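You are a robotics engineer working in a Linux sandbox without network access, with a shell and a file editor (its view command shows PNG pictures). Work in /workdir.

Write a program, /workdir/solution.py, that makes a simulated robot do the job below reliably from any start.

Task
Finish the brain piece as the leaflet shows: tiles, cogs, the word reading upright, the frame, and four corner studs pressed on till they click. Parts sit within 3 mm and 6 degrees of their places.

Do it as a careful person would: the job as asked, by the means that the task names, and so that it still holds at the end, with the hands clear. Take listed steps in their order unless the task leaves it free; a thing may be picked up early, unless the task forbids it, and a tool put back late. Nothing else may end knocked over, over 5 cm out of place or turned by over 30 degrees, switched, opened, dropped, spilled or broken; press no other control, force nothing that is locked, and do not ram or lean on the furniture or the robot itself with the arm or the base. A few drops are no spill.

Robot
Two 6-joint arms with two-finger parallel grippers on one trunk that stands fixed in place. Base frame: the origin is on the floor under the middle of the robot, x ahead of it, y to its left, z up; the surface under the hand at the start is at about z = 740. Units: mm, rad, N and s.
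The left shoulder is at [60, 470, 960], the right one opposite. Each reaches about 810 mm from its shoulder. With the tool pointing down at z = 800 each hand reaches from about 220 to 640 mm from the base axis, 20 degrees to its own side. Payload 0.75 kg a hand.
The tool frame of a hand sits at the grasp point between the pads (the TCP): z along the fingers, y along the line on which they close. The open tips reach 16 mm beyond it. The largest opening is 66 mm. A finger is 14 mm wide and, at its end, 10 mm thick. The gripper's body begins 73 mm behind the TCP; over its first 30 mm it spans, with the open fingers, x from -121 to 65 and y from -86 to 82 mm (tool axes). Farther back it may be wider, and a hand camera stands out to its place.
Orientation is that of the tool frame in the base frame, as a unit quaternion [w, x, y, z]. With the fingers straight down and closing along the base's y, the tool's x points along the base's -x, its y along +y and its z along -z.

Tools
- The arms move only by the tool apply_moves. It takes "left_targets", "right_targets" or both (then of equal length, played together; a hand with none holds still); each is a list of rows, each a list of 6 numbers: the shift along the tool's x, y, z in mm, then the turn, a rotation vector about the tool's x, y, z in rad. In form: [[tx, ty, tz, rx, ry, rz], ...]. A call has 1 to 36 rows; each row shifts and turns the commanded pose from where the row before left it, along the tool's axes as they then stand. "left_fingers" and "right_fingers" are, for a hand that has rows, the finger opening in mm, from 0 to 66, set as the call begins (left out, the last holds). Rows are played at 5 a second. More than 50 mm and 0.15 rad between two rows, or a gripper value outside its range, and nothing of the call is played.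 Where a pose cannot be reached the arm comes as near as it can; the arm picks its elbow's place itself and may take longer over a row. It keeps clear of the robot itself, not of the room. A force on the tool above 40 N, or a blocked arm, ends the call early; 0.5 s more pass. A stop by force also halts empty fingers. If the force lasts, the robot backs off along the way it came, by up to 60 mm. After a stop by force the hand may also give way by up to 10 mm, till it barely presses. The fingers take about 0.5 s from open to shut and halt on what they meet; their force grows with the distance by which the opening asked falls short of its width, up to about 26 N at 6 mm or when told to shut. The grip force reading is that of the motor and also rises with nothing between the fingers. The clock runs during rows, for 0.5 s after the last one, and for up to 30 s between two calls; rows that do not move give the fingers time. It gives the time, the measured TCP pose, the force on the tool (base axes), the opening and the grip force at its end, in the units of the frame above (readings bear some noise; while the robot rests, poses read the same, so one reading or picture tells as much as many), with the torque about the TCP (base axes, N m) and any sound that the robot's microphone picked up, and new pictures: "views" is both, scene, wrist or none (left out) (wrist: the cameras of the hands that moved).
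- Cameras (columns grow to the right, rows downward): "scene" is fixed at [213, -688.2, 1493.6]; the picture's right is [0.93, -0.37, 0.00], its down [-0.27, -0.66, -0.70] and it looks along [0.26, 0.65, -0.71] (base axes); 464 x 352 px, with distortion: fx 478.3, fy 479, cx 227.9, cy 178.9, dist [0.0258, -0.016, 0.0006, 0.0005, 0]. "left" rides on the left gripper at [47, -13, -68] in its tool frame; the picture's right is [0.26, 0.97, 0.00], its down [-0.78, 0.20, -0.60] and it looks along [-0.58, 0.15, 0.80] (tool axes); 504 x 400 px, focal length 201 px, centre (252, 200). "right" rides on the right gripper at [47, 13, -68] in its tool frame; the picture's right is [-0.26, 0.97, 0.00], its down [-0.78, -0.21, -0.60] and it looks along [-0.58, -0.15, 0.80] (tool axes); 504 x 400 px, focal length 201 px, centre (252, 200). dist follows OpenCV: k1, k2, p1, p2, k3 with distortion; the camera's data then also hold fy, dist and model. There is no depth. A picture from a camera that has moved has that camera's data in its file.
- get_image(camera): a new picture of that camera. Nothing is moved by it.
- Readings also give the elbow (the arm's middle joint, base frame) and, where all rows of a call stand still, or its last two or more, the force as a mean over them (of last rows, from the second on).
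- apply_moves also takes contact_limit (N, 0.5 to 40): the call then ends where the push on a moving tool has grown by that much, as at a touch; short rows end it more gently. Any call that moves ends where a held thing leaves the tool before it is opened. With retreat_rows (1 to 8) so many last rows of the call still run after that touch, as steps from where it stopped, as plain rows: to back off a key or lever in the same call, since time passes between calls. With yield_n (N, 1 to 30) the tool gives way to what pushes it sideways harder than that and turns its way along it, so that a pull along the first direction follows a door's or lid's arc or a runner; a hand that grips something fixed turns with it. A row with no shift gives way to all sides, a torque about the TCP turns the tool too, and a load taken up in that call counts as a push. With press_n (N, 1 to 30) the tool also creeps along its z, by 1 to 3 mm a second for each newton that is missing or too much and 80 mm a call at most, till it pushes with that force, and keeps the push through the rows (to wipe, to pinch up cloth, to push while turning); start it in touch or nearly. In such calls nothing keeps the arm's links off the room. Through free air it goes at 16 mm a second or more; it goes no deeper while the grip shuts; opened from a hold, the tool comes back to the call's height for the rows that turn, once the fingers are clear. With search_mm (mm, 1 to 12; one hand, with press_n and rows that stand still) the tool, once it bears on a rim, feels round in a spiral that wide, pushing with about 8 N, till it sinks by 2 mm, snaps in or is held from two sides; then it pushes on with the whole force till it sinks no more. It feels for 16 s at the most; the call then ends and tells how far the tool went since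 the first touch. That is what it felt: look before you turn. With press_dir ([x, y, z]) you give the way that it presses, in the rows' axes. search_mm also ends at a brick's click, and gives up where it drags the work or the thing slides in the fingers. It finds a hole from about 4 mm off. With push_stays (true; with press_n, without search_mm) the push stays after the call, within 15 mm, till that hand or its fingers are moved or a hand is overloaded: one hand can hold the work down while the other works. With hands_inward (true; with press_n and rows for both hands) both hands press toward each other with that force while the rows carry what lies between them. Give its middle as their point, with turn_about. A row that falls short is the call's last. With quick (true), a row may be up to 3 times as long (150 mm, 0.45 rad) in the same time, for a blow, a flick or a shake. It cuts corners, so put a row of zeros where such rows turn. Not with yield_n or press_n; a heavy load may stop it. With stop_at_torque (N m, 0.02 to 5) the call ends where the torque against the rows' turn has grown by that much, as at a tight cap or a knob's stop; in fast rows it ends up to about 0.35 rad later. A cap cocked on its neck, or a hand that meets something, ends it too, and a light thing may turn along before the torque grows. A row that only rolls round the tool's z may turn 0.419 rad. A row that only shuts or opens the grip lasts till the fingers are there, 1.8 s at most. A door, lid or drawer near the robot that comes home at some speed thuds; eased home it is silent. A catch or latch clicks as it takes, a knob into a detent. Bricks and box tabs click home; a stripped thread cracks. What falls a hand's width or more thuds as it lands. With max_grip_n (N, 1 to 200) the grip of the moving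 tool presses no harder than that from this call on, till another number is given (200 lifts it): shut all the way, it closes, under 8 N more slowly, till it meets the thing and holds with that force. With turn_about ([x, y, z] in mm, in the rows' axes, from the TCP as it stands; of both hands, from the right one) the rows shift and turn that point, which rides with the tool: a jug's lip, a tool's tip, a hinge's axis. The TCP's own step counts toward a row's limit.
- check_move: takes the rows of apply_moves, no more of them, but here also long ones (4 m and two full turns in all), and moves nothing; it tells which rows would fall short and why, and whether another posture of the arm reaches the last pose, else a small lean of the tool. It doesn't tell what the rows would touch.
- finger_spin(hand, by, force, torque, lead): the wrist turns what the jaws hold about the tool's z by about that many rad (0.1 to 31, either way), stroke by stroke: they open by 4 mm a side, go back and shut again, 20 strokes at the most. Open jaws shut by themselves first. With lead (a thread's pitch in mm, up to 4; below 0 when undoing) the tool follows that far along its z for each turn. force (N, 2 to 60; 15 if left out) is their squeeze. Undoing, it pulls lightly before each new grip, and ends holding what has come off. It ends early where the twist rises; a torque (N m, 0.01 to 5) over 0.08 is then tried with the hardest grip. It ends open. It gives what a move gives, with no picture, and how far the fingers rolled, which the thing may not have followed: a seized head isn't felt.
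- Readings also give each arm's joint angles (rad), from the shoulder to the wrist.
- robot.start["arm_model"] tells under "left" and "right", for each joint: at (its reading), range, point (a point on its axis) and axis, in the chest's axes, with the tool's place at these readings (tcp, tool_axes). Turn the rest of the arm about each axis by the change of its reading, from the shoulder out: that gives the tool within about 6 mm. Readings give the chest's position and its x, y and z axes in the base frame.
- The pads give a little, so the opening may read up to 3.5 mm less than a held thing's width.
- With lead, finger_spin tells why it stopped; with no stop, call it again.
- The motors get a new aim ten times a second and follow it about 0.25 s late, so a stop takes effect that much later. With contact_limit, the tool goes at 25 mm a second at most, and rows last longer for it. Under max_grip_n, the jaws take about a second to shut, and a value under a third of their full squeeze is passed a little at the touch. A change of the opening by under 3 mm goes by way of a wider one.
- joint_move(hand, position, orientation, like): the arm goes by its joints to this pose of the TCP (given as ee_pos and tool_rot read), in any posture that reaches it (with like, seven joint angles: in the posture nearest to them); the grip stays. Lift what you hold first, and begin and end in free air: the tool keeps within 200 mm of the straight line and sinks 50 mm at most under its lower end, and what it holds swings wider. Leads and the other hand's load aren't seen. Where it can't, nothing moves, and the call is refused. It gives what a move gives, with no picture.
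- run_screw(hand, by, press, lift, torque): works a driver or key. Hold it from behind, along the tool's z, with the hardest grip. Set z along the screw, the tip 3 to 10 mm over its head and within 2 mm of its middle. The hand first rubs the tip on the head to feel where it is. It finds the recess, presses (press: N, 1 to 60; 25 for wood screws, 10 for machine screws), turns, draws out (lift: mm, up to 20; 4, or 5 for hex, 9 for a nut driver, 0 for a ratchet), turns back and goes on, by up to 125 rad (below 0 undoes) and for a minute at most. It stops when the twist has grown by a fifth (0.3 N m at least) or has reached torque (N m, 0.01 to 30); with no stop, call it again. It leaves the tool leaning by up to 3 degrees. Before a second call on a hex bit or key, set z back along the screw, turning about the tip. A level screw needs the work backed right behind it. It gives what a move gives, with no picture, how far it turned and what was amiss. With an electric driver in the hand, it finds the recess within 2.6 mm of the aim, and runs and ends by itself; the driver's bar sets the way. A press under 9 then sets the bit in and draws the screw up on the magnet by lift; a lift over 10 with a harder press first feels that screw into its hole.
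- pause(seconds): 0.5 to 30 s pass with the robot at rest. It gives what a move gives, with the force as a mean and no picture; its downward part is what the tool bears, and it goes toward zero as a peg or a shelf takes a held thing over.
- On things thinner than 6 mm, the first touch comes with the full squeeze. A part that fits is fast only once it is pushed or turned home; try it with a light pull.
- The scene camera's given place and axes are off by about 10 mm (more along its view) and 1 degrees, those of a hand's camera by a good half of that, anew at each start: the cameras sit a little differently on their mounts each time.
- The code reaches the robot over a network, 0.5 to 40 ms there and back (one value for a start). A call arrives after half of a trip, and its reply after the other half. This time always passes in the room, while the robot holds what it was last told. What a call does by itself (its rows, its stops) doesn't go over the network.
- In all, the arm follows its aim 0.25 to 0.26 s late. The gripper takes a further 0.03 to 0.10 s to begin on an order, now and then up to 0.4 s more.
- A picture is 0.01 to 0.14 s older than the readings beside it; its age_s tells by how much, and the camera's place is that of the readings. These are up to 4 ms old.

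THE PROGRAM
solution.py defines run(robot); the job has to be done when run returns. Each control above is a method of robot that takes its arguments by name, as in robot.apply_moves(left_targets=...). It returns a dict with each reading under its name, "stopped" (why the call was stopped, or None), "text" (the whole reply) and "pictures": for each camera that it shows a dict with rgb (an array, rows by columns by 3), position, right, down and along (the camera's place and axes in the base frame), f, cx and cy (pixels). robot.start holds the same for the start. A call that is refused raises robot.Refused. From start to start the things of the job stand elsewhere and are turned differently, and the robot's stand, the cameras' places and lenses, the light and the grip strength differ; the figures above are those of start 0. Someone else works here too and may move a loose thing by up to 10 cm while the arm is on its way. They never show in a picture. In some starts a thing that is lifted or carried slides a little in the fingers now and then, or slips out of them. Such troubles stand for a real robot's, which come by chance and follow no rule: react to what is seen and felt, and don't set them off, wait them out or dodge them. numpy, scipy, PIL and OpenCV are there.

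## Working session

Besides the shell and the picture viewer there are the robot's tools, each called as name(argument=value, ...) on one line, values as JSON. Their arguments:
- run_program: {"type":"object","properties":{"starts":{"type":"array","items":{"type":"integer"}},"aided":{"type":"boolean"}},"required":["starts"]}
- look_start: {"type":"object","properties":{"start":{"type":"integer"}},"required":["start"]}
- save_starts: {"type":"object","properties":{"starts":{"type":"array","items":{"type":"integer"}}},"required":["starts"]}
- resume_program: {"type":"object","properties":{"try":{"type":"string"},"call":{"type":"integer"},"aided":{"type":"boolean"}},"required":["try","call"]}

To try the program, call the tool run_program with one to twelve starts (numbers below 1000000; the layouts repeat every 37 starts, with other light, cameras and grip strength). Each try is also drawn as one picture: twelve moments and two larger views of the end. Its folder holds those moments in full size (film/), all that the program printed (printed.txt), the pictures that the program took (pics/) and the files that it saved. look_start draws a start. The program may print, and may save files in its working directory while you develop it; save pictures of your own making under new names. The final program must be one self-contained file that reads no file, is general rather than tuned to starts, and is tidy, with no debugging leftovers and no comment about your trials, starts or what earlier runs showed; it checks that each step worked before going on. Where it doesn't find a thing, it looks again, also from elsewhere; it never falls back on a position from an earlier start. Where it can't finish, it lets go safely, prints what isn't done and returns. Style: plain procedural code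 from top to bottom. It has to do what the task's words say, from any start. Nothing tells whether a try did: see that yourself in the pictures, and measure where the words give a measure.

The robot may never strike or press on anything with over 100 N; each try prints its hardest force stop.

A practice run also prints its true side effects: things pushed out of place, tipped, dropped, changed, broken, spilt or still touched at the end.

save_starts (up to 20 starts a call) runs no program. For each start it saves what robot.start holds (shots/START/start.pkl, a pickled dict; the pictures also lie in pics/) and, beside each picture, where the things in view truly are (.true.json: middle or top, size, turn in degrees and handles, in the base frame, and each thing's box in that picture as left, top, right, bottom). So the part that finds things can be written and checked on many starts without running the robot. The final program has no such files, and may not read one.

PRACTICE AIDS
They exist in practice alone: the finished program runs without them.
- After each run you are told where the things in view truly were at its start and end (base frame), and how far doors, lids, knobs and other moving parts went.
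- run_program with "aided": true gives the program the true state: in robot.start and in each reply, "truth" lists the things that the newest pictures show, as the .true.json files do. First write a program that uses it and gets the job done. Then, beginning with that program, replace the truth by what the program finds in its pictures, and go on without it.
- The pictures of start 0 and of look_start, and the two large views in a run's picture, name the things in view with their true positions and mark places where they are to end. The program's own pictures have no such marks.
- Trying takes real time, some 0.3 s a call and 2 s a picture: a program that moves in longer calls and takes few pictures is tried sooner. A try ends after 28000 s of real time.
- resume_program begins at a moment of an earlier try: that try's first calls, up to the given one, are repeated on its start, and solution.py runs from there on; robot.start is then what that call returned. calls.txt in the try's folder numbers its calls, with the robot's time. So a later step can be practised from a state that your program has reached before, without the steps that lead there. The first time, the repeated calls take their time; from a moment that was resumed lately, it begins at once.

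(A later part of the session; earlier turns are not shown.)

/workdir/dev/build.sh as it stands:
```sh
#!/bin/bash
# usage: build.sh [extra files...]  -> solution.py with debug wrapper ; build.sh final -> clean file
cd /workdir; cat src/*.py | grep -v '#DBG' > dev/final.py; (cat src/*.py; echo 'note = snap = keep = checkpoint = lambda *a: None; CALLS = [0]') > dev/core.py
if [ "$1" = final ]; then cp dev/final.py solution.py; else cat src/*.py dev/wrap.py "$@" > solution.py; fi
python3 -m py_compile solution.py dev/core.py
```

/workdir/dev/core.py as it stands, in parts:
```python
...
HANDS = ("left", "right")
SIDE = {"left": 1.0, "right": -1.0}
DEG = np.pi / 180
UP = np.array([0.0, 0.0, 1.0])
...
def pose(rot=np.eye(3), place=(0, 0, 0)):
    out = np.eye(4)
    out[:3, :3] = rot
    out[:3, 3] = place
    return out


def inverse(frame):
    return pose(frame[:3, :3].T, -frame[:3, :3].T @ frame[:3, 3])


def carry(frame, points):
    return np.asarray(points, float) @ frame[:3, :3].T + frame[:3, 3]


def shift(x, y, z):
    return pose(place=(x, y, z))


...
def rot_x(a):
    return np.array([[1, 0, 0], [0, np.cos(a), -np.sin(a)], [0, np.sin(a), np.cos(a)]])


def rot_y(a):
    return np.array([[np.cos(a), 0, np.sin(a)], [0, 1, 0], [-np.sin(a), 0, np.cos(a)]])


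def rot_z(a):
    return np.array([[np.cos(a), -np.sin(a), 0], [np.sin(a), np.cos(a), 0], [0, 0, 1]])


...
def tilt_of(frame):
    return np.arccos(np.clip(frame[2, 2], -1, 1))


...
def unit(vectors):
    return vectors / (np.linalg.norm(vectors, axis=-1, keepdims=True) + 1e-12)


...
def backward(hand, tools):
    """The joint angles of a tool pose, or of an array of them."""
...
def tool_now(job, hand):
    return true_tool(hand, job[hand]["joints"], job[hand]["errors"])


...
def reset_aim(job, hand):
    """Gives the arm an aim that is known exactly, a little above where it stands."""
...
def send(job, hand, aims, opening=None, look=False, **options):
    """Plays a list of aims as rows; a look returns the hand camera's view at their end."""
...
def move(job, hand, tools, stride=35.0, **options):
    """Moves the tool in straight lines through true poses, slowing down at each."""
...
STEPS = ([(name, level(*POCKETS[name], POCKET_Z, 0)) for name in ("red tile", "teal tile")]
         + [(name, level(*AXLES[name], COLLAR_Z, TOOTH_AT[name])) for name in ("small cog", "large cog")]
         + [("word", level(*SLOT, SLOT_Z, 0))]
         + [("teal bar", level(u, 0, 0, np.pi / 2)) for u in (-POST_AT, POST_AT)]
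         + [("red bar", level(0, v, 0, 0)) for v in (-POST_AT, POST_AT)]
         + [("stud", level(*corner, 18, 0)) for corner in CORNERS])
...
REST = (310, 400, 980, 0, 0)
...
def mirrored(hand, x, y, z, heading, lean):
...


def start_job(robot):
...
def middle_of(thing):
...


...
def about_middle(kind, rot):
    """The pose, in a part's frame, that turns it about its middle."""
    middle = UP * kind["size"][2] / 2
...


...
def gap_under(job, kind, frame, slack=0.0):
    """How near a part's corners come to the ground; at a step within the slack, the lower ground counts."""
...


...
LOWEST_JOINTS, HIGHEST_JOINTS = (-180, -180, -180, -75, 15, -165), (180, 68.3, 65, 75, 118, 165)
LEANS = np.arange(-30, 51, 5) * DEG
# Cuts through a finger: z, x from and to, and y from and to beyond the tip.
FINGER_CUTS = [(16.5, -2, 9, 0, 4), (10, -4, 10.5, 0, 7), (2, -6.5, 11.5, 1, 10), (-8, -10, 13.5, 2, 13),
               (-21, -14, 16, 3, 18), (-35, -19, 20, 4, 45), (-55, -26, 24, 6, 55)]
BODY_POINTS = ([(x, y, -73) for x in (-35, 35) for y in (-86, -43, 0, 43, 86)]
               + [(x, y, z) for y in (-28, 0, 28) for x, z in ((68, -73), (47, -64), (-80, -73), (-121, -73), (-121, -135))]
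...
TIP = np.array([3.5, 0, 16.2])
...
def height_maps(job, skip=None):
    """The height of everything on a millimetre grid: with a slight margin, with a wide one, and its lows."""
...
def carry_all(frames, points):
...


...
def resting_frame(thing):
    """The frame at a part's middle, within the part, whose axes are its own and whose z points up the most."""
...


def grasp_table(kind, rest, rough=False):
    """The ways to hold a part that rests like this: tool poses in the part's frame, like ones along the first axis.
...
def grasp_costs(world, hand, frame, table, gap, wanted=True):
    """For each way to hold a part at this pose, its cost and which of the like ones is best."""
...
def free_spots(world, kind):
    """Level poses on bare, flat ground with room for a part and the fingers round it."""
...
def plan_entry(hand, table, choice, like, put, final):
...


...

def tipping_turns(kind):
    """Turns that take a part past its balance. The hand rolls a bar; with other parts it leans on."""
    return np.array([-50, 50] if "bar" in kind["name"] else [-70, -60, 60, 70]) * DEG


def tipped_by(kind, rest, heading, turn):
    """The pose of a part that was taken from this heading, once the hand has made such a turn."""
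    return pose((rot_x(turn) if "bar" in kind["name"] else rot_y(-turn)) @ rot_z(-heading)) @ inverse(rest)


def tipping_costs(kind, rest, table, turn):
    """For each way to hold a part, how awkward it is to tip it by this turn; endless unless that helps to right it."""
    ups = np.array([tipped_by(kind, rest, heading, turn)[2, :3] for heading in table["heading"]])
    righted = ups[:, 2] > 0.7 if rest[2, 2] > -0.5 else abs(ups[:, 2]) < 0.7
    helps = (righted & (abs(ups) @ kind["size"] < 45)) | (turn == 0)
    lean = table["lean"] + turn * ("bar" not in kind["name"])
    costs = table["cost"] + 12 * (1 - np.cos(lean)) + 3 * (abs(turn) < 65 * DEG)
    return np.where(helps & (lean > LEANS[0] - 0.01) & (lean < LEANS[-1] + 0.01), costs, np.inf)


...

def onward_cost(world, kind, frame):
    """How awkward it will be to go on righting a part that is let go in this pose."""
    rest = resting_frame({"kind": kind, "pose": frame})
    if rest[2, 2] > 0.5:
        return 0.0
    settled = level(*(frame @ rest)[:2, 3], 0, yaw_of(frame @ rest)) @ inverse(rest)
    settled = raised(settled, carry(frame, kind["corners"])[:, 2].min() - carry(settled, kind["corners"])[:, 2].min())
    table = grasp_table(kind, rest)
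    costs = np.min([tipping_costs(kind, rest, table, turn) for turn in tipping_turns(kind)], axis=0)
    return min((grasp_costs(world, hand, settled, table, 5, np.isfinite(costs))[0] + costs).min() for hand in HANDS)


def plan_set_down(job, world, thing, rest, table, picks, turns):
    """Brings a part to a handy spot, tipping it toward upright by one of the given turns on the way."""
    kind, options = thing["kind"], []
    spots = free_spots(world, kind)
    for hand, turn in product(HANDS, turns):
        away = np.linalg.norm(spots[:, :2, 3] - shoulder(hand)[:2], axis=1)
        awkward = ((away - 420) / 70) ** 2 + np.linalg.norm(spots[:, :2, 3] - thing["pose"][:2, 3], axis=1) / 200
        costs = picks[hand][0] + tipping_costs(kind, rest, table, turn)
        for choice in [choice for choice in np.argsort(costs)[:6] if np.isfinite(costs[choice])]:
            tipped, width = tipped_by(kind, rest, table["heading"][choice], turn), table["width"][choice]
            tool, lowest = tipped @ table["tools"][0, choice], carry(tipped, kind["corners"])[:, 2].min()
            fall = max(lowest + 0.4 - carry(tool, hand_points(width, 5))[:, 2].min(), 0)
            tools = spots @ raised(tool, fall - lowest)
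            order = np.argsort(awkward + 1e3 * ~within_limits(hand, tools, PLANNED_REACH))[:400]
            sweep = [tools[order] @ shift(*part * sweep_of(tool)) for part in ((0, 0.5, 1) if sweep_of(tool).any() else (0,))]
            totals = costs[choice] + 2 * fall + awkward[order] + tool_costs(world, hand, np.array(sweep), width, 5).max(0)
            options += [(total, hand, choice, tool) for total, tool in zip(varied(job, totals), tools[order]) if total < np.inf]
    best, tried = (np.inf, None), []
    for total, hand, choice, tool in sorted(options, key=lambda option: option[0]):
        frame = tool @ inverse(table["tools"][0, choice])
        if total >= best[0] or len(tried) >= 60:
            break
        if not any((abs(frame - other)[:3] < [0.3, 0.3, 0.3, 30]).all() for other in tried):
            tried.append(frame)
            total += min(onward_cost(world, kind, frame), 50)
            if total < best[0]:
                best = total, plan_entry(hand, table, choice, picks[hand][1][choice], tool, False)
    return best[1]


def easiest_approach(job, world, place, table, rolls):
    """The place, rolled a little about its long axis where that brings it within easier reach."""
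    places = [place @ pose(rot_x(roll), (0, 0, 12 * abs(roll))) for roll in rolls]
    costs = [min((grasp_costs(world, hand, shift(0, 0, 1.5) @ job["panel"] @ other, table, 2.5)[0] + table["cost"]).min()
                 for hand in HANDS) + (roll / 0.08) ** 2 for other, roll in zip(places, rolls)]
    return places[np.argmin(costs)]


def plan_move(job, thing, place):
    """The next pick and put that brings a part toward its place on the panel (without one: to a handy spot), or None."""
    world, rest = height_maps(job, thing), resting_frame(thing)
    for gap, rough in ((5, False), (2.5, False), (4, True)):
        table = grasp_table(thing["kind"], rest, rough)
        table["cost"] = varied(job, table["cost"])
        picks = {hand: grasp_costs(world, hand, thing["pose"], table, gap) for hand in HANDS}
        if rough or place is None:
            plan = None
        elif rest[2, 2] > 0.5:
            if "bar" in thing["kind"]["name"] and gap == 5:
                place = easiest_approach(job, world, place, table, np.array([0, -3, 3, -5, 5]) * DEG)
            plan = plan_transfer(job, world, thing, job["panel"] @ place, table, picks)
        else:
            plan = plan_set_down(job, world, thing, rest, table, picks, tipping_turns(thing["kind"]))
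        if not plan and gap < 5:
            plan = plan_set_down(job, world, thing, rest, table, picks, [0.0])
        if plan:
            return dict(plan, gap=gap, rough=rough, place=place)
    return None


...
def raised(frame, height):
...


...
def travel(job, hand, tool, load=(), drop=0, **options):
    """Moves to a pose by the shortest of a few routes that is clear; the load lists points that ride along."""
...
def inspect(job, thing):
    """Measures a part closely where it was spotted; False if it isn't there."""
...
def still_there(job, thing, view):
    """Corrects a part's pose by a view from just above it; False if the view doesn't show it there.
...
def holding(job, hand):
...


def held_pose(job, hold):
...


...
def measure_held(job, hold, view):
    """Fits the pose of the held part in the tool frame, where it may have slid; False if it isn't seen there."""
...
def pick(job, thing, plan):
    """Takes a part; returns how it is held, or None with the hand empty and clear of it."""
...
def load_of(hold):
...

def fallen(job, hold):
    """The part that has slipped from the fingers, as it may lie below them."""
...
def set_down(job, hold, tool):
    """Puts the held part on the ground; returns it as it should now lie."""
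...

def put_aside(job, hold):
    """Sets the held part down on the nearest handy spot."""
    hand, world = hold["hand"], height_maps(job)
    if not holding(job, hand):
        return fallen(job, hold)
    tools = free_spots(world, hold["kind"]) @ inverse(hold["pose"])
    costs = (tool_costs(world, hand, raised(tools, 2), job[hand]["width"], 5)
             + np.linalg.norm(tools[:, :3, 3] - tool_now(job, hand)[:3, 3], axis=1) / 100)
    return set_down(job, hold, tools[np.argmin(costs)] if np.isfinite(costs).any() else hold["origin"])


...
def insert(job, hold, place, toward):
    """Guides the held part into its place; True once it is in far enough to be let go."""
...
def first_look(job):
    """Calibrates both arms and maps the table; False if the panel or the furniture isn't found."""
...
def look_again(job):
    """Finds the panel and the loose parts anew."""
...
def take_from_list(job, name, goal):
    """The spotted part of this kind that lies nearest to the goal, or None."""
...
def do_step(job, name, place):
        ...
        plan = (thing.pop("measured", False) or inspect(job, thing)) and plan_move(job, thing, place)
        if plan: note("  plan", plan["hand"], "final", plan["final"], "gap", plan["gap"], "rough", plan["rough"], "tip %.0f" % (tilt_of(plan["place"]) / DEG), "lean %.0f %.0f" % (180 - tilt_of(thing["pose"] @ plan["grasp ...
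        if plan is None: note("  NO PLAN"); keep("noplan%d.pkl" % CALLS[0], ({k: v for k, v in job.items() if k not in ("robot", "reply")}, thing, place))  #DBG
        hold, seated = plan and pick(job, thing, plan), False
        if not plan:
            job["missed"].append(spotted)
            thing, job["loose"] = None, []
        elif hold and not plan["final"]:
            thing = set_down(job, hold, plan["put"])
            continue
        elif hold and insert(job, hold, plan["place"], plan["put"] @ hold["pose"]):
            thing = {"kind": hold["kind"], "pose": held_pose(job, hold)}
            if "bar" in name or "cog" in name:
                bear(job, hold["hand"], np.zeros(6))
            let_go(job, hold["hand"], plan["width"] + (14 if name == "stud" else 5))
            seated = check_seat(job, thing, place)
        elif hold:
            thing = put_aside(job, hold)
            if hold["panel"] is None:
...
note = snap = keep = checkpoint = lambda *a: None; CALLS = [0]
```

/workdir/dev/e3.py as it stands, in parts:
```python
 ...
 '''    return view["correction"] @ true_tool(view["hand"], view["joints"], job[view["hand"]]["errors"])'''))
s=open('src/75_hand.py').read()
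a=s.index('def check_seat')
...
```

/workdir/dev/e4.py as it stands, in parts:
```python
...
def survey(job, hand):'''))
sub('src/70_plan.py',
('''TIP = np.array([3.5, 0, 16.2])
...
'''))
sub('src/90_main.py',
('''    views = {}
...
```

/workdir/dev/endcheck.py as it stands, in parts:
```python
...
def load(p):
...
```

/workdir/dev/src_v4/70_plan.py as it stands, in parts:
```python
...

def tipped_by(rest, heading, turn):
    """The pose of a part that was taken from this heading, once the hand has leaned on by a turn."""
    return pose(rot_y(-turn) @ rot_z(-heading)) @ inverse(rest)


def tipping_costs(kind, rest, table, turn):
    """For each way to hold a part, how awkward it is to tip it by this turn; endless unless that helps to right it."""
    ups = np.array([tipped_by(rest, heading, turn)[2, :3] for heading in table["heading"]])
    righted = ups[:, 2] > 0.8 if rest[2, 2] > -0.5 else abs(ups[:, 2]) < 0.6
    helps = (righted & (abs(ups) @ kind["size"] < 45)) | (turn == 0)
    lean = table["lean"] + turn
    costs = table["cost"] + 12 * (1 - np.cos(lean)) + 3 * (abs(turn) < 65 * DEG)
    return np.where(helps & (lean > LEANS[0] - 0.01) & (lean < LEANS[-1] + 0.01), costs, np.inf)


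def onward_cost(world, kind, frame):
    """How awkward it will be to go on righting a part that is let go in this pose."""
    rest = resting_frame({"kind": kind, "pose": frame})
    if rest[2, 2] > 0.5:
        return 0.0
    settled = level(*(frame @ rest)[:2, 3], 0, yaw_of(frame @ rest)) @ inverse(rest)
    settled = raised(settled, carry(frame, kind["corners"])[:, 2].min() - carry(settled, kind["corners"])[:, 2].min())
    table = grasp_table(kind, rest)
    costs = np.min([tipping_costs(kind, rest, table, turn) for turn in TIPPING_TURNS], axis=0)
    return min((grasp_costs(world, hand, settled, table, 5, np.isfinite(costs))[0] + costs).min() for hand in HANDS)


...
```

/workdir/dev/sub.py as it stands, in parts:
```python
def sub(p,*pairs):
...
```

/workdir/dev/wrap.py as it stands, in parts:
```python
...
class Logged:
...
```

View /workdir/dev/a.png

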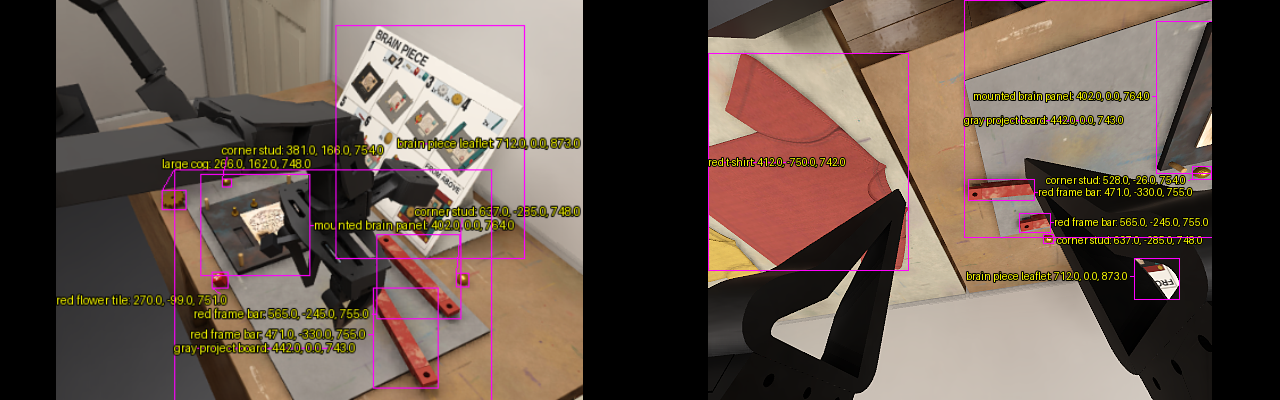

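```bash
cd /workdir; cp dev/src_v7/70_plan.py src/70_plan.py; cp dev/src_v7/75_hand.py src/75_hand.py; diff dev/src_v7/90_main.py src/90_main.py; python3 - <<'E'
import sys; sys.path.insert(0,'dev')
from sub import sub
sub('src/70_plan.py',('''def tipping_turns(kind):
    """Turns that take a part past its balance. The hand rolls a bar; with other parts it leans on."""
    return np.array([-49, 49] if "bar" in kind["name"] else [-70, -60, 60, 70]) * DEG


def tipped_by(kind, rest, heading, turn):
    """The pose of a part that was taken from this heading, once the hand has made such a turn."""
    return pose((rot_x(turn) if "bar" in kind["name"] else rot_y(-turn)) @ rot_z(-heading)) @ inverse(rest)
''','''def tipped_by(rest, heading, turn):
    """The pose of a part that was taken from this heading, once the hand has leant on by such a turn."""
    return pose(rot_y(-turn) @ rot_z(-heading)) @ inverse(rest)
'''),
("tipped_by(kind, rest, heading, turn)[2, :3]","tipped_by(rest, heading, turn)[2, :3]"),
("""    lean = table["lean"] + turn * ("bar" not in kind["name"])
""","""    lean = table["lean"] + turn
"""),
("""    if rest[2, 2] > 0.5:
        return 0.0
""","""    if rest[2, 2] > 0.5 or "bar" in kind["name"]:
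        return 0.0
"""),
("for turn in tipping_turns(kind)], axis=0)","for turn in TIPPING_TURNS], axis=0)"),
("""tipped, width = tipped_by(kind, rest, table""","""tipped, width = tipped_by(rest, table"""),
("""LEANS = np.arange(-30, 51, 5) * DEG
""","""LEANS = np.arange(-30, 51, 5) * DEG
# Changes of lean that take a small part past its balance, and where the hands meet to roll a bar over.
TIPPING_TURNS = np.array([-70, -60, 60, 70]) * DEG
MEETING = np.array([390.0, 0.0, 840.0])
"""),
('''def easiest_approach(''','''def plan_hand_over(job, world, thing, rest, table, picks):
    """Rolls a bar a quarter turn toward upright: one hand offers it aslant, the other takes it from its own side."""
    best, spine = (np.inf,), np.array([TIP, -100 * UP])
    for (giver, taker), turn in product((HANDS, HANDS[::-1]), (-np.pi / 2, np.pi / 2)):
        rolled = pose(np.round(rot_x(turn)) @ rest[:3, :3], rest[:3, 3])
        if rolled[2, 2] < rest[2, 2]:
            continue
        ups, slants = np.array([rest[:3, 2], rolled[:3, 2]]), unit(UP + np.outer([SIDE[giver], SIDE[taker]], [0, 1, 0]))
        rot = np.vstack([slants, np.cross(*slants)]).T @ np.vstack([ups, np.cross(*ups)])
        meeting, other = pose(rot, MEETING - rot @ rest[:3, 3]), grasp_table(thing["kind"], rolled)
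        offers = picks[giver][0] + table["cost"] + grasp_costs(world, giver, meeting, table, 21)[0]
        takes, likes = grasp_costs(world, taker, meeting, other, 21)
        apart = (carry_all(table["tools"][0], spine)[:, None, :, 0]
                 - carry_all(other["tools"][likes, np.arange(len(likes))], spine)[..., 0])
        pairs = np.where((apart.min(-1) > 75) | (apart.max(-1) < -75), offers[:, None] + takes, np.inf)
        choice = np.argmin((pairs + other["cost"]).min(1))
        if (pairs[choice] + other["cost"]).min() < best[0]:
            offer = plan_entry(giver, table, choice, 0, meeting @ table["tools"][0, choice], False)
            best = ((pairs[choice] + other["cost"]).min(), offer, rolled, other,
                    {taker: (pairs[choice], likes), giver: (pairs[choice] + np.inf, likes)})
    onward = len(best) > 1 and plan_set_down(job, world, thing, *best[2:], [0.0])
    return dict(best[1], onward=onward) if onward else None


def easiest_approach('''),
("""        else:
            plan = plan_set_down(job, world, thing, rest, table, picks, tipping_turns(thing["kind"]))
""","""        elif "bar" in thing["kind"]["name"]:
            plan = plan_hand_over(job, world, thing, rest, table, picks)
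        else:
            plan = plan_set_down(job, world, thing, rest, table, picks, TIPPING_TURNS)
"""))
sub('src/75_hand.py',('''def put_aside(job, hold):''','''def hand_over(job, hold, plan):
    """Passes the held part to the other hand, which sets it down; returns it as it should now lie."""
    giver, onward = hold["hand"], plan["onward"]
    taker, tool = onward["hand"], hold["origin"]
    view = holding(job, giver) and travel(job, giver, plan["put"], load_of(hold), look=True)
    if not holding(job, giver):
        return fallen(job, hold)
    measure_held(job, hold, view)
    thing = {"kind": hold["kind"], "pose": held_pose(job, hold)}
    if still_there(job, thing, move(job, taker, [thing["pose"] @ onward["grasp"] @ shift(0, 0, -45)], opening=66, look=True)):
        move(job, taker, [thing["pose"] @ onward["grasp"]], stride=10)
        send(job, taker, [], opening=0)
        note("  taken w %.1f of %.1f" % (job[taker]["width"], onward["width"]), carry(inverse(tool_now(job, taker)) @ thing["pose"] @ onward["grasp"], TIP) - TIP)  #DBG
    empty = giver if abs(job[taker]["width"] - onward["width"]) < 5 else taker
    if empty == giver:
        hold, tool = dict(hold, hand=taker, pose=inverse(tool_now(job, taker)) @ thing["pose"]), onward["put"]
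        hold["pose"][1, 3] -= carry(hold["pose"] @ onward["grasp"], TIP)[1]
    send(job, empty, [], opening=66)
    move(job, empty, [tool_now(job, empty) @ shift(0, 0, -60), mirrored(empty, *REST)])
    reset_aim(job, empty)
    job[empty]["parked"] = True
    return set_down(job, hold, tool)


def put_aside(job, hold):'''))
sub('src/90_main.py',("""            thing = set_down(job, hold, plan["put"])
            continue
""","""            thing = hand_over(job, hold, plan) if "onward" in plan else set_down(job, hold, plan["put"])
            continue
"""))
E
dev/build.sh; cat > dev/ho.py <<'E'
import sys,pickle,time; sys.path.insert(0,'dev')
from core import *
np.set_printoptions(suppress=True, linewidth=200, precision=0)
for run in sys.argv[1:]:
  job=pickle.load(open(f'runs/{run}/job5.pkl','rb')); job['setbacks']=0
  for thing in [t for t in job['loose'] if 'bar' in t['kind']['name']]:
    for roll in (180,90,-90):
        k=thing['kind']; t=dict(thing,pose=thing['pose']@about_middle(k,rot_x(roll*DEG)))
        t['pose']=raised(t['pose'],-gap_under(job,k,t['pose'])); j=dict(job,loose=[x for x in job['loose'] if x is not thing])
        t0=time.time(); p=plan_move(j,t,STEPS[5][1]); 
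        if not p or 'onward' not in p: print(run,k['name'],roll,p and ('plain',p['rough']),'%.0fs'%(time.time()-t0)); continue
        o=p['onward']; M=p['put']@inverse(p['grasp'])
        print(run,k['name'],roll,p['hand'],backward(p['hand'],p['put'])/DEG,backward(o['hand'],M@o['grasp'])/DEG,carry(p['grasp'],TIP),carry(o['grasp'],TIP),o['put'][:3,3],'up %.0f'%(o['put']@inverse(o['grasp']))[2,2],'%.0fs'%(time.time()-t0))
E
python3 dev/ho.py 031_start148 031_start149 031_start119
```

```text
031_start148 teal bar 180 left [-41.  40.  -7. -57.  45.  -1.] [47. 31. 10. 67. 36. -6.] [20.  0. 10.] [-60.  -1.   9.] [ 379. -264.  773.] up -0 1s
031_start148 teal bar 90 left [-41.  40.  -7. -57.  45.  -1.] [48. 31. 10. 67. 36. -6.] [20. -1.  9.] [-60.   0.   7.] [ 379. -264.  769.] up 1 1s
031_start148 teal bar -90 left [-41.  40.  -7. -57.  45.  -1.] [48. 31. 10. 67. 36. -6.] [-20.   1.   9.] [60. -0.  7.] [ 379. -264.  769.] up 1 1s
031_start148 teal bar 180 left [-41.  40.  -7. -57.  45.  -1.] [47. 31. 10. 67. 36. -6.] [20.  0. 10.] [-60.  -1.   9.] [ 379. -264.  773.] up -0 1s
031_start148 teal bar 90 left [-41.  40.  -7. -57.  45.  -1.] [48. 31. 10. 67. 36. -6.] [20. -1.  9.] [-60.   0.   7.] [ 379. -264.  769.] up 1 1s
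031_start148 teal bar -90 left [-41.  40.  -7. -57.  45.  -1.] [48. 31. 10. 67. 36. -6.] [-20.   1.   9.] [60. -0.  7.] [ 379. -264.  769.] up 1 1s
031_start148 red bar 180 right [41. 40. -7. 57. 45.  1.] [-47.  31.  10. -67.  36.   6.] [20.  0. 10.] [-60.   1.   9.] [314. 127. 767.] up 0 1s
031_start148 red bar 90 right [41. 40. -7. 57. 45.  1.] [-48.  31.  10. -67.  36.   6.] [-20.  -1.   9.] [60. -0.  7.] [314. 127. 763.] up 1 1s
031_start148 red bar -90 right [41. 40. -7. 57. 45.  1.] [-48.  31.  10. -67.  36.   6.] [20.  1.  9.] [-60.   0.   7.] [314. 127. 763.] up 1 1s
031_start148 red bar 180 right [41. 40. -7. 57. 45.  1.] [-47.  31.  10. -67.  36.   6.] [20.  0. 10.] [-60.   1.   9.] [314. 127. 767.] up 0 1s
031_start148 red bar 90 right [41. 40. -7. 57. 45.  1.] [-48.  31.  10. -67.  36.   6.] [-20.  -1.   9.] [60. -0.  7.] [314. 127. 763.] up 1 1s
031_start148 red bar -90 right [41. 40. -7. 57. 45.  1.] [-48.  31.  10. -67.  36.   6.] [20.  1.  9.] [-60.   0.   7.] [314. 127. 763.] up 1 1s
031_start149 teal bar 180 left [-41.  40.  -7. -57.  45.  -1.] [47. 31. 10. 67. 36. -6.] [20.  0. 10.] [-60.  -1.   9.] [ 302. -175.  767.] up -0 1s
031_start149 teal bar 90 left [-41.  40.  -7. -57.  45.  -1.] [48. 31. 10. 67. 36. -6.] [20. -1.  9.] [-60.   0.   7.] [ 302. -175.  763.] up 1 1s
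031_start149 teal bar -90 left [-41.  40.  -7. -57.  45.  -1.] [48. 31. 10. 67. 36. -6.] [-20.   1.   9.] [60. -0.  7.] [ 302. -175.  763.] up 1 1s
031_start149 teal bar 180 left [-41.  40.  -7. -57.  45.  -1.] [47. 31. 10. 67. 36. -6.] [20.  0. 10.] [-60.  -1.   9.] [ 302. -175.  767.] up -0 1s
031_start149 teal bar 90 left [-41.  40.  -7. -57.  45.  -1.] [48. 31. 10. 67. 36. -6.] [20. -1.  9.] [-60.   0.   7.] [ 302. -175.  763.] up 1 1s
031_start149 teal bar -90 left [-41.  40.  -7. -57.  45.  -1.] [48. 31. 10. 67. 36. -6.] [-20.   1.   9.] [60. -0.  7.] [ 302. -175.  763.] up 1 1s
031_start149 red bar 180 right [41. 40. -7. 57. 45.  1.] [-47.  31.  10. -67.  36.   6.] [-20.  -0.  10.] [60. -1.  9.] [362. 199. 773.] up -0 1s
031_start149 red bar 90 right [41. 40. -7. 57. 45.  1.] [-48.  31.  10. -67.  36.   6.] [-20.  -1.   9.] [60. -0.  7.] [362. 199. 769.] up 1 1s
031_start149 red bar -90 right [41. 40. -7. 57. 45.  1.] [-48.  31.  10. -67.  36.   6.] [20.  1.  9.] [-60.   0.   7.] [362. 199. 769.] up 1 1s
031_start149 red bar 180 right [47. 31. 10. 67. 36. -6.] [-41.  40.  -7. -57.  45.  -1.] [-60.  -0.  10.] [20.  1.  9.] [362. 119. 773.] up 0 1s
031_start149 red bar 90 right [41. 40. -7. 57. 45.  1.] [-48.  31.  10. -67.  36.   6.] [-20.  -1.   9.] [60. -0.  7.] [362. 199. 769.] up 1 1s
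031_start149 red bar -90 right [47. 31. 10. 67. 36. -6.] [-41.  40.  -7. -57.  45.  -1.] [-60.   1.   9.] [20.  0.  7.] [362. 119. 769.] up 1 1s
031_start119 teal bar 180 left [-41.  40.  -7. -57.  45.  -1.] [47. 31. 10. 67. 36. -6.] [20.  0. 10.] [-60.  -1.   9.] [ 302. -199.  767.] up -0 2s
031_start119 teal bar 90 left [-41.  40.  -7. -57.  45.  -1.] [48. 31. 10. 67. 36. -6.] [20. -1.  9.] [-60.   0.   7.] [ 302. -199.  763.] up 1 1s
031_start119 teal bar -90 left [-39.  42. -12. -56.  52.  -2.] [48. 31. 10. 67. 36. -6.] [-20.   1.   9.] [60. -0.  7.] [ 302. -199.  763.] up 1 1s
031_start119 teal bar 180 left [-41.  40.  -7. -57.  45.  -1.] [47. 31. 10. 67. 36. -6.] [20.  0. 10.] [-60.  -1.   9.] [ 302. -199.  767.] up -0 1s
031_start119 teal bar 90 left [-41.  40.  -7. -57.  45.  -1.] [48. 31. 10. 67. 36. -6.] [20. -1.  9.] [-60.   0.   7.] [ 302. -199.  763.] up 1 1s
031_start119 teal bar -90 left [-41.  40.  -7. -57.  45.  -1.] [48. 31. 10. 67. 36. -6.] [-20.   1.   9.] [60. -0.  7.] [ 302. -199.  763.] up 1 1s
031_start119 red bar 180 right [49. 29. 13. 71. 29. -9.] [-42.  37.  -2. -59.  38.   1.] [-60.  -0.  10.] [20.  1.  9.] [470. 288. 773.] up 0 1s
031_start119 red bar 90 right [ 39.  42. -12.  56.  52.   2.] [-48.  31.  10. -67.  36.   6.] [-20.  -1.   9.] [60. -0.  7.] [391. 288. 769.] up 1 1s
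031_start119 red bar -90 right [49. 29. 13. 71. 29. -9.] [-42.  37.  -3. -59.  38.   1.] [-60.   1.   9.] [20.  0.  7.] [470. 288. 769.] up 1 1s
031_start119 red bar 180 ('plain', True) 3s
031_start119 red bar 90 ('plain', True) 3s
031_start119 red bar -90 ('plain', True) 2s
```

```bash
cd /workdir; cat > dev/flip.py <<'E'

def run(robot):
    robot = Logged(robot); job = start_job(robot)
    first_look(job)
    for name in ("red bar", "teal bar"):
        thing = take_from_list(job, name, job["panel"])
        job.update(setbacks=0, missed=[], clicked=False)
        place = [p for n, p in STEPS if n == name][0]
        for goal in (-1, 1):
            note("FLIP", name, goal)
            for _ in range(5):
                if not thing or not (thing.pop('measured', False) or inspect(job, thing)):
                    job["loose"] = []; look_again(job); thing = take_from_list(job, name, job["panel"]); continue
                if resting_frame(thing)[2, 2] * goal > 0.5:
                    note("FLIPPED", name, goal); thing["measured"] = True; break
                F = about_middle(thing["kind"], rot_x(np.pi)) if goal < 0 else np.eye(4)
                plan = plan_move(job, dict(thing, pose=thing["pose"] @ F), place)
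                if not plan: note("NO PLAN"); break
                plan["grasp"] = F @ plan["grasp"]
                if "onward" in plan: plan["onward"]["grasp"] = F @ plan["onward"]["grasp"]
                hold = pick(job, thing, plan)
                if hold:
                    before = tilt_of(thing["pose"]) / DEG
                    thing = hand_over(job, hold, plan) if "onward" in plan else set_down(job, hold, plan["put"])
                    was = middle_of(thing)
                    ok = inspect(job, thing)
                    note("RESULT", name, "onward" in plan, "%.0f -> %.0f" % (before, tilt_of(thing["pose"]) / DEG), ok, "%.2f" % thing["match"], middle_of(thing) - was, [t["tilt"] for t in job["reply"].get("truth", []) if name.split()[0] + " frame" in t["name"] and "tilt" in t], thing["why"] and np.array(thing["why"])[:, 1])
                    thing["measured"] = ok
                else: job["setbacks"] += 1
        job["loose"].append(thing)
E
dev/build.sh dev/flip.py
```

```text
(no output)
```

run_program(starts=[3,20], aided=true)

```text
start 3: the program ran to its end; ended at 609 s after 295 calls; force stops 0; side effects: none; picture: runs/035_start3/film.png
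truly, at the start (base frame, mm): mounted brain panel middle [462.0, -8.0, 764.0], turned 164.0 degrees; teal flower tile middle [474.0, 437.0, 754.0], turned 146.0 degrees; red flower tile middle [549.0, -205.0, 754.0], turned 6.0 degrees; large cog middle [363.0, 227.0, 750.0], turned 142.0 degrees; small cog middle [392.0, -171.0, 750.0], turned 123.0 degrees; word block middle [721.0, -243.0, 747.0], turned 132.0 degrees; teal frame bar middle [535.0, 305.0, 755.0], turned -174.0 degrees; red frame bar middle [419.0, -254.0, 755.0], turned -10.0 degrees; teal frame bar middle [477.0, 376.0, 755.0], turned -169.0 degrees; red frame bar middle [615.0, -195.0, 755.0], turned -90.0 degrees; corner stud middle [626.0, 224.0, 754.0], turned 75.0 degrees; corner stud middle [541.0, 483.0, 749.0], turned -165.0 degrees; corner stud middle [298.0, 69.0, 748.0], turned 45.0 degrees; corner stud middle [622.0, -57.0, 754.0], turned 127.0 degrees; gray project board middle [492.0, 50.0, 743.0], turned -90.0 degrees
truly, at the end (base frame, mm): mounted brain panel middle [462.0, -8.0, 764.0], turned 164.0 degrees; teal flower tile middle [474.0, 437.0, 754.0], turned 146.0 degrees; red flower tile middle [549.0, -205.0, 754.0], turned 6.0 degrees; large cog middle [363.0, 227.0, 750.0], turned 142.0 degrees; small cog middle [392.0, -171.0, 750.0], turned 123.0 degrees; word block middle [721.0, -243.0, 747.0], turned 132.0 degrees; teal frame bar middle [423.0, 229.0, 755.0], turned 119.0 degrees; red frame bar middle [419.0, -254.0, 755.0], turned -10.0 degrees; teal frame bar middle [477.0, 376.0, 755.0], turned -169.0 degrees; red frame bar middle [458.0, -370.0, 749.0], turned -1.0 degrees; corner stud middle [626.0, 224.0, 754.0], turned 75.0 degrees; corner stud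 middle [541.0, 483.0, 749.0], turned -165.0 degrees; corner stud middle [298.0, 69.0, 748.0], turned 45.0 degrees; gray project board middle [492.0, 50.0, 743.0], turned -90.0 degrees; brain piece leaflet middle [762.0, 50.0, 873.0], turned -90.0 degrees; red t-shirt middle [462.0, -700.0, 742.0]

start 20: the program ran to its end; ended at 542 s after 290 calls; force stops 0; side effects: none; picture: runs/035_start20/film.png
truly, at the start (base frame, mm): mounted brain panel middle [402.0, 0.0, 764.0], turned -90.0 degrees; teal flower tile middle [496.0, 236.0, 754.0], turned -26.0 degrees; red flower tile middle [270.0, -99.0, 751.0], turned -121.0 degrees; large cog middle [266.0, 162.0, 748.0], turned 13.0 degrees; small cog middle [576.0, 32.0, 750.0], turned 41.0 degrees; word block middle [490.0, 168.0, 753.0], turned 5.0 degrees; teal frame bar middle [422.0, 295.0, 755.0], turned 0.0 degrees; red frame bar middle [471.0, -330.0, 755.0], turned -99.0 degrees; teal frame bar middle [499.0, 367.0, 755.0], turned -7.0 degrees; red frame bar middle [565.0, -245.0, 755.0], turned -90.0 degrees; corner stud middle [381.0, 166.0, 754.0], turned 0.0 degrees; corner stud middle [417.0, 241.0, 754.0], turned -36.0 degrees; corner stud middle [528.0, -26.0, 754.0], turned 81.0 degrees; corner stud middle [637.0, -285.0, 748.0], turned -44.0 degrees; gray project board middle [442.0, 0.0, 743.0], turned -90.0 degrees; brain piece leaflet middle [712.0, 0.0, 873.0], turned -90.0 degrees
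truly, at the end (base frame, mm): mounted brain panel middle [401.0, -39.0, 764.0], turned -90.0 degrees; teal flower tile middle [496.0, 236.0, 754.0], turned -26.0 degrees; red flower tile middle [270.0, -99.0, 751.0], turned -121.0 degrees; large cog middle [266.0, 162.0, 748.0], turned 13.0 degrees; small cog middle [576.0, 32.0, 750.0], turned 41.0 degrees; word block middle [490.0, 168.0, 753.0], turned 5.0 degrees; teal frame bar middle [433.0, 287.0, 755.0], turned 0.0 degrees; red frame bar middle [471.0, -330.0, 755.0], turned -99.0 degrees; teal frame bar middle [499.0, 367.0, 755.0], turned -7.0 degrees; red frame bar middle [384.0, -192.0, 755.0], turned -150.0 degrees; corner stud middle [381.0, 166.0, 754.0], turned 0.0 degrees; corner stud middle [417.0, 241.0, 754.0], turned -36.0 degrees; corner stud middle [528.0, -26.0, 754.0], turned 81.0 degrees; corner stud middle [637.0, -285.0, 748.0], turned -44.0 degrees; gray project board middle [442.0, 0.0, 743.0], turned -90.0 degrees; brain piece leaflet middle [712.0, 0.0, 873.0], turned -90.0 degrees
```

```bash
cd /workdir; for s in 3 20; do echo == $s; grep "FLIP\|RESULT\|NO PLAN\|STOP\|HEARD\|ASTRAY\|SURVEY\|taken\|SHORT" runs/035_start$s/notes.txt | tail -n +4 | cut -c1-140; done
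```

```text
== 3
28|82|99 FLIP red bar -1
46|122|140   taken w 17.2 of 18.0 [ 1.32  0.71 -1.71]
61|147|167 RESULT red bar True 0 -> 90 True 0.72 [-1.2   1.51  1.71] [0, 90] [0.37 0.64 0.46]
76|179|194   taken w 22.9 of 24.0 [ 2.13 -2.02  0.95]
90|204|222 RESULT red bar True 90 -> 180 True 0.77 [-0.42  0.62 -0.33] [0, 180] [0.36 0.69 0.4 ]
90|204|222 FLIPPED red bar -1
90|204|222 FLIP red bar 1
105|237|247   taken w 16.8 of 18.0 [ 0.92 -0.68 -0.93]
120|262|273 RESULT red bar True 180 -> 90 True 0.75 [-0.3   0.46  1.85] [0, 90] [0.37 0.67 0.36]
135|293|298   taken w 22.9 of 24.0 [ 1.05 -0.39 -0.82]
149|318|321 RESULT red bar True 90 -> 0 True 0.77 [-0.58  0.69 -0.4 ] [0, 0] [0.77 0.18]
149|318|321 FLIPPED red bar 1
149|318|321 FLIP teal bar -1
168|354|358   taken w 16.8 of 18.0 [ 1.19 -0.28 -1.01]
182|378|379 RESULT teal bar True 0 -> 90 True 0.81 [-0.3   0.63 -0.56] [90, 0] [0.31 0.73]
198|411|407   taken w 22.9 of 24.0 [ 0.16 -0.16  0.26]
213|436|431 RESULT teal bar True 90 -> 180 True 0.93 [-0.02  0.36 -0.58] [180, 0] [0.34 0.85]
213|436|431 FLIPPED teal bar -1
213|436|431 FLIP teal bar 1
234|497|491 SURVEY [466.82   2.67] 165.55984679839588 [('teal bar', '0.93', 472, 388), ('teal bar', '0.87', 490, 244), ('red bar', '0.88', 4
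251|529|522   taken w 16.8 of 18.0 [0.51 0.19 0.01]
265|554|546 RESULT teal bar True 180 -> 90 True 0.87 [-1.08  1.06 -0.47] [90, 0] [0.44 0.79]
280|583|577   taken w 22.7 of 24.0 [-0.97  0.87  0.71]
295|609|606 RESULT teal bar True 90 -> 0 True 0.74 [-0.14  0.16 -0.1 ] [0, 0] [0.74 0.34]
295|609|606 FLIPPED teal bar 1
== 20
28|82|101 FLIP red bar -1
44|119|139   taken w 16.6 of 18.0 [ 0.22 -0.18 -0.01]
58|145|164 RESULT red bar True 0 -> 90 True 0.82 [-0.4   0.64  0.  ] [0, 90] [0.4  0.74]
74|173|189   taken w 22.9 of 24.0 [ 0.37 -1.39 -0.31]
76|179|193 ASTRAY left [-2.45 25.79  1.32  0.07 -0.29 -7.81]
86|196|218 RESULT red bar True 91 -> 180 True 0.78 [-0.08  0.29 -1.55] [0, 175] [0.59 0.7  0.59]
86|196|218 FLIPPED red bar -1
86|196|218 FLIP red bar 1
101|228|244   taken w 17.0 of 18.0 [ 1.06 -0.    0.22]
115|255|272 RESULT red bar True 180 -> 90 True 0.77 [ 0.11  0.61 -5.08] [0, 90] [-0.01  0.69  0.34]
131|286|296   taken w 23.1 of 24.0 [0.31 0.61 0.01]
146|312|323 RESULT red bar True 89 -> 0 True 0.88 [-0.29 -0.46  0.28] [0, 0] [0.88 0.25]
146|312|323 FLIPPED red bar 1
146|312|323 FLIP teal bar -1
166|347|359   taken w 16.8 of 18.0 [ 0.09 -1.08 -1.67]
180|372|381 RESULT teal bar True 0 -> 90 True 0.82 [-0.34 -0.12 -1.06] [90, 0] [0.33 0.74]
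203|402|413 RESULT teal bar False 90 -> 90 True 0.74 [-0.01 -0.3  -2.37] [90, 0] [0.33 0.65 0.01]
216|425|438 RESULT teal bar False 90 -> 90 True 0.74 [-9.05  4.08  1.3 ] [90, 0] [0.31 0.66 0.33]
238|459|468 RESULT teal bar False 90 -> 90 True 0.81 [-0.36 -0.18 -0.76] [90, 0] [0.31 0.73]
260|488|503 RESULT teal bar False 90 -> 90 True 0.77 [-0.1  -0.47  0.16] [90, 0] [0.07 0.69 0.44]
260|488|503 FLIP teal bar 1
275|516|529   taken w 22.6 of 24.0 [ 1.34 -0.81 -0.29]
290|542|558 RESULT teal bar True 90 -> 0 True 0.84 [ 0.08 -0.02 -0.54] [0, 0] [0.84 0.39]
290|542|558 FLIPPED teal bar 1
```

```bash
cd /workdir; python3 - <<'E'
import pickle
f=open('runs/035_start20/log.pkl','rb'); L=[]
try:
    while 1: L.append(pickle.load(f))
except EOFError: pass
last={}
for i,(n,a,r) in enumerate(L):
    for t in r.get('truth',[]):
        if 'panel' in t['name'] and last.get('p')!=t['centre']: print(i+1,r['time'],t['centre']); last['p']=t['centre']
E
awk -F'|' '$1>=178 && $1<=216' runs/035_start20/notes.txt | grep -v lower | cut -c1-150
```

```text
1 3.1 [402.0, 0.0, 764.0]
45 120.1 [402.0, -27.0, 764.0]
46 124.5 [401.0, -39.0, 764.0]
178|366|376   travel right 0 [ 451.51 -209.4   923.13]
180|372|381   inspect teal bar True 0.82 [ 411.26 -239.79  757.07] tilt 90 yaw 30 False
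180|372|381 RESULT teal bar True 0 -> 90 True 0.82 [-0.34 -0.12 -1.06] [90, 0] [0.33 0.74]
180|372|382   travel right 0 [ 376.06 -259.81  822.27]
181|376|384   hover 0.79 n 183 l 0.50 [ 0.    0.3  -0.48] [ 0.28 -0.14 -0.9 ]
182|377|386   hover 0.82 n 179 l 0.50 [ 0.07 -0.09  0.36] [ 0.03 -0.04  0.14]
190|383|391   closed w 16.7 of 18.0 [ 1.22  0.78 -0.26] 32.9
191|385|394   held 0.85 n 140 w 16.7 l 0.50 [-0.24  0.18 -0.3 ] [-0.32 -0.27 -0.49]
191|385|394   travel right 0 [ 374.93 -260.25  793.2 ]
192|388|397   held 0.81 n 140 w 16.7 l 0.50 [-0.    0.03  0.02] [ 0.    0.02 -0.14]
201|396|404   travel right 0 [ 450.57 -210.25  923.72]
203|402|413   STEEP 0.65 -> 0.01
203|402|413   inspect teal bar True 0.74 [ 410.63 -240.81  756.35] tilt 90 yaw 30 False
203|402|413 RESULT teal bar False 90 -> 90 True 0.74 [-0.01 -0.3  -2.37] [90, 0] [0.33 0.65 0.01]
203|402|413   travel right 0 [ 375.6  -261.12  821.55]
204|409|418   hover 0.79 n 183 l 0.50 [0.05 0.35 0.23] [ 0.3  -0.16 -0.68]
205|411|420   hover 0.79 n 172 l 0.50 [-0.15  0.05  0.11] [ 0.13 -0.05 -0.08]
213|417|427   closed w 16.9 of 18.0 [-0.33 -0.06 -0.62] 33.3
214|419|429   slid? 0.31 -> 0.35
214|419|429   held 0.31 n 66 w 0.0 l 0.50 [ 0.56 -0.5   0.35] [ 0.74  0.55 -0.17]
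214|419|429   FALLEN [ 415.95 -248.66  792.63]
214|419|429   travel right 0 [ 456.57 -219.34  920.  ]
216|425|438   STEEP 0.66 -> 0.33
216|425|438   inspect teal bar True 0.74 [ 406.91 -244.58  756.3 ] tilt 90 yaw 29 False
216|425|438 RESULT teal bar False 90 -> 90 True 0.74 [-9.05  4.08  1.3 ] [90, 0] [0.31 0.66 0.33]
216|425|438   travel right 0 [ 371.52 -264.28  821.5 ]
```

```bash
cd /workdir; python3 - <<'E'
import sys; sys.path.insert(0,'dev')
from sub import sub
sub('src/70_plan.py',("""    if rest[2, 2] > 0.5 or "bar" in kind["name"]:
        return 0.0
""","""    if rest[2, 2] > 0.5:
        return 0.0
"""),
("""    costs = np.min([tipping_costs(kind, rest, table, turn) for turn in TIPPING_TURNS], axis=0)
    return min((grasp_costs(world, hand, settled, table, 5, np.isfinite(costs))[0] + costs).min() for hand in HANDS)
""","""    costs = {hand: righting_costs(kind, rest, table, hand) for hand in HANDS}
    return min((grasp_costs(world, hand, settled, table, 5, np.isfinite(costs[hand]))[0] + costs[hand]).min() for hand in HANDS)
"""),
('''def onward_cost(''','''def righting_costs(kind, rest, table, hand):
    """For each way to hold a part, how awkward it is to right it so. A bar's top must face the hand that takes it over."""
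    if "bar" in kind["name"]:
        return np.where(table["tools"][0, :, 2, 1] * SIDE[hand] < 0.5, table["cost"], np.inf)
    return np.min([tipping_costs(kind, rest, table, turn) for turn in TIPPING_TURNS], axis=0)


def onward_cost('''))
E
dev/build.sh; cat > dev/ho2.py <<'E'
import sys,pickle,time; sys.path.insert(0,'dev')
from core import *
np.set_printoptions(suppress=True, linewidth=200, precision=0)
rng=np.random.default_rng(0)
for run in sys.argv[1:]:
 for step in (5,8):
  job=pickle.load(open(f'runs/{run}/job{step}.pkl','rb')); job['setbacks']=0
  bars=[t for t in job['loose'] if 'bar' in t['kind']['name']]
  if not bars: continue
  thing=bars[0]; k=thing['kind']; j=dict(job,loose=[x for x in job['loose'] if x is not thing])
  spots=free_spots(height_maps(j),k)
  for _ in range(3):
    roll=rng.choice([180,90,-90]); t=dict(thing,pose=spots[rng.integers(len(spots))]@about_middle(k,rot_x(roll*DEG)))
    t['pose']=raised(t['pose'],-gap_under(job,k,t['pose'])); seq=[]; t0=time.time(); at=middle_of(t)
    for n in range(6):
        if resting_frame(t)[2,2]>0.5: seq.append('UP'); break
        p=plan_move(j,t,STEPS[step][1])
        if not p: seq.append('NONE'); break
        o=p.get('onward',p); seq.append(('ho' if 'onward' in p else 'rough' if p['rough'] else 'plain')+o['hand'][0]); t=dict(t,pose=o['put']@inverse(o['grasp']))
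    print(run,step,roll,at[:2],seq,'%.0fs'%(time.time()-t0),flush=True)
E
python3 dev/ho2.py $(ls runs | grep 031_ | head -8)
```

```text
031_start119 5 -90 [ 542. -408.] ['hol', 'UP'] 1s
031_start119 5 90 [ 350. -192.] ['hol', 'UP'] 0s
031_start119 5 180 [446. 384.] ['hor', 'hol', 'UP'] 3s
031_start119 8 180 [ 446. -168.] ['hol', 'hor', 'UP'] 5s
031_start119 8 180 [554. 312.] ['hor', 'hol', 'UP'] 4s
031_start119 8 90 [566. 192.] ['hor', 'UP'] 1s
031_start146 5 90 [482. 360.] ['hor', 'UP'] 1s
031_start146 5 -90 [590. 384.] ['hor', 'UP'] 1s
031_start146 5 90 [446.  72.] ['hor', 'UP'] 1s
031_start146 8 90 [446. 216.] ['hor', 'UP'] 1s
031_start146 8 180 [542. 144.] ['hor', 'hol', 'UP'] 3s
031_start146 8 -90 [398. 360.] ['hor', 'UP'] 1s
031_start147 5 90 [566. 168.] ['hor', 'UP'] 1s
031_start147 5 90 [434. 192.] ['hor', 'UP'] 1s
031_start147 5 -90 [326. 240.] ['hor', 'UP'] 1s
031_start147 8 -90 [ 386. -216.] ['hol', 'UP'] 1s
031_start147 8 180 [ 566. -120.] ['hol', 'hor', 'UP'] 5s
031_start147 8 180 [434. 288.] ['hor', 'hol', 'UP'] 5s
031_start148 5 180 [ 302. -336.] ['hol', 'hor', 'UP'] 2s
031_start148 5 90 [602.  72.] ['hor', 'UP'] 1s
031_start148 5 90 [446.  96.] ['hor', 'UP'] 1s
031_start148 8 180 [554. 264.] ['hor', 'hol', 'UP'] 3s
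031_start148 8 180 [ 506. -240.] ['hol', 'hor', 'UP'] 4s
031_start148 8 90 [446. 120.] ['hor', 'UP'] 1s
031_start149 5 180 [434. 168.] ['hor', 'hol', 'UP'] 3s
031_start149 5 -90 [446. 216.] ['hor', 'UP'] 1s
031_start149 5 90 [554. 192.] ['hor', 'UP'] 1s
031_start149 8 -90 [ 518. -312.] ['hol', 'UP'] 1s
031_start149 8 90 [554. 240.] ['hor', 'UP'] 1s
031_start149 8 -90 [ 482. -216.] ['plainr', 'hol', 'UP'] 5s
031_start150 5 -90 [518. 336.] ['hor', 'UP'] 1s
031_start150 5 -90 [494. 288.] ['hor', 'UP'] 1s
031_start150 5 -90 [470. 264.] ['hor', 'UP'] 1s
031_start150 8 90 [ 530. -240.] ['hol', 'UP'] 1s
031_start150 8 -90 [446. 240.] ['hor', 'UP'] 1s
031_start150 8 90 [506. 288.] ['hor', 'UP'] 1s
031_start151 5 90 [530. 216.] ['plainl', 'hor', 'UP'] 3s
031_start151 5 -90 [530. 192.] ['hor', 'UP'] 1s
031_start151 5 180 [458. 192.] ['hor', 'hol', 'UP'] 2s
031_start151 8 90 [434. 216.] ['hor', 'UP'] 1s
031_start151 8 -90 [506. 312.] ['hor', 'UP'] 1s
031_start151 8 180 [530. 336.] ['hor', 'hol', 'UP'] 4s
031_start152 5 -90 [530. 312.] ['hor', 'UP'] 1s
031_start152 5 90 [578.  24.] ['plainl', 'hor', 'UP'] 2s
031_start152 5 -90 [614.  48.] ['roughl', 'hor', 'UP'] 3s
031_start152 8 180 [ 518. -264.] ['hol', 'hor', 'UP'] 4s
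031_start152 8 180 [ 578. -192.] ['hol', 'hor', 'UP'] 4s
031_start152 8 -90 [ 482. -216.] ['plainr', 'hol', 'UP'] 4s
```

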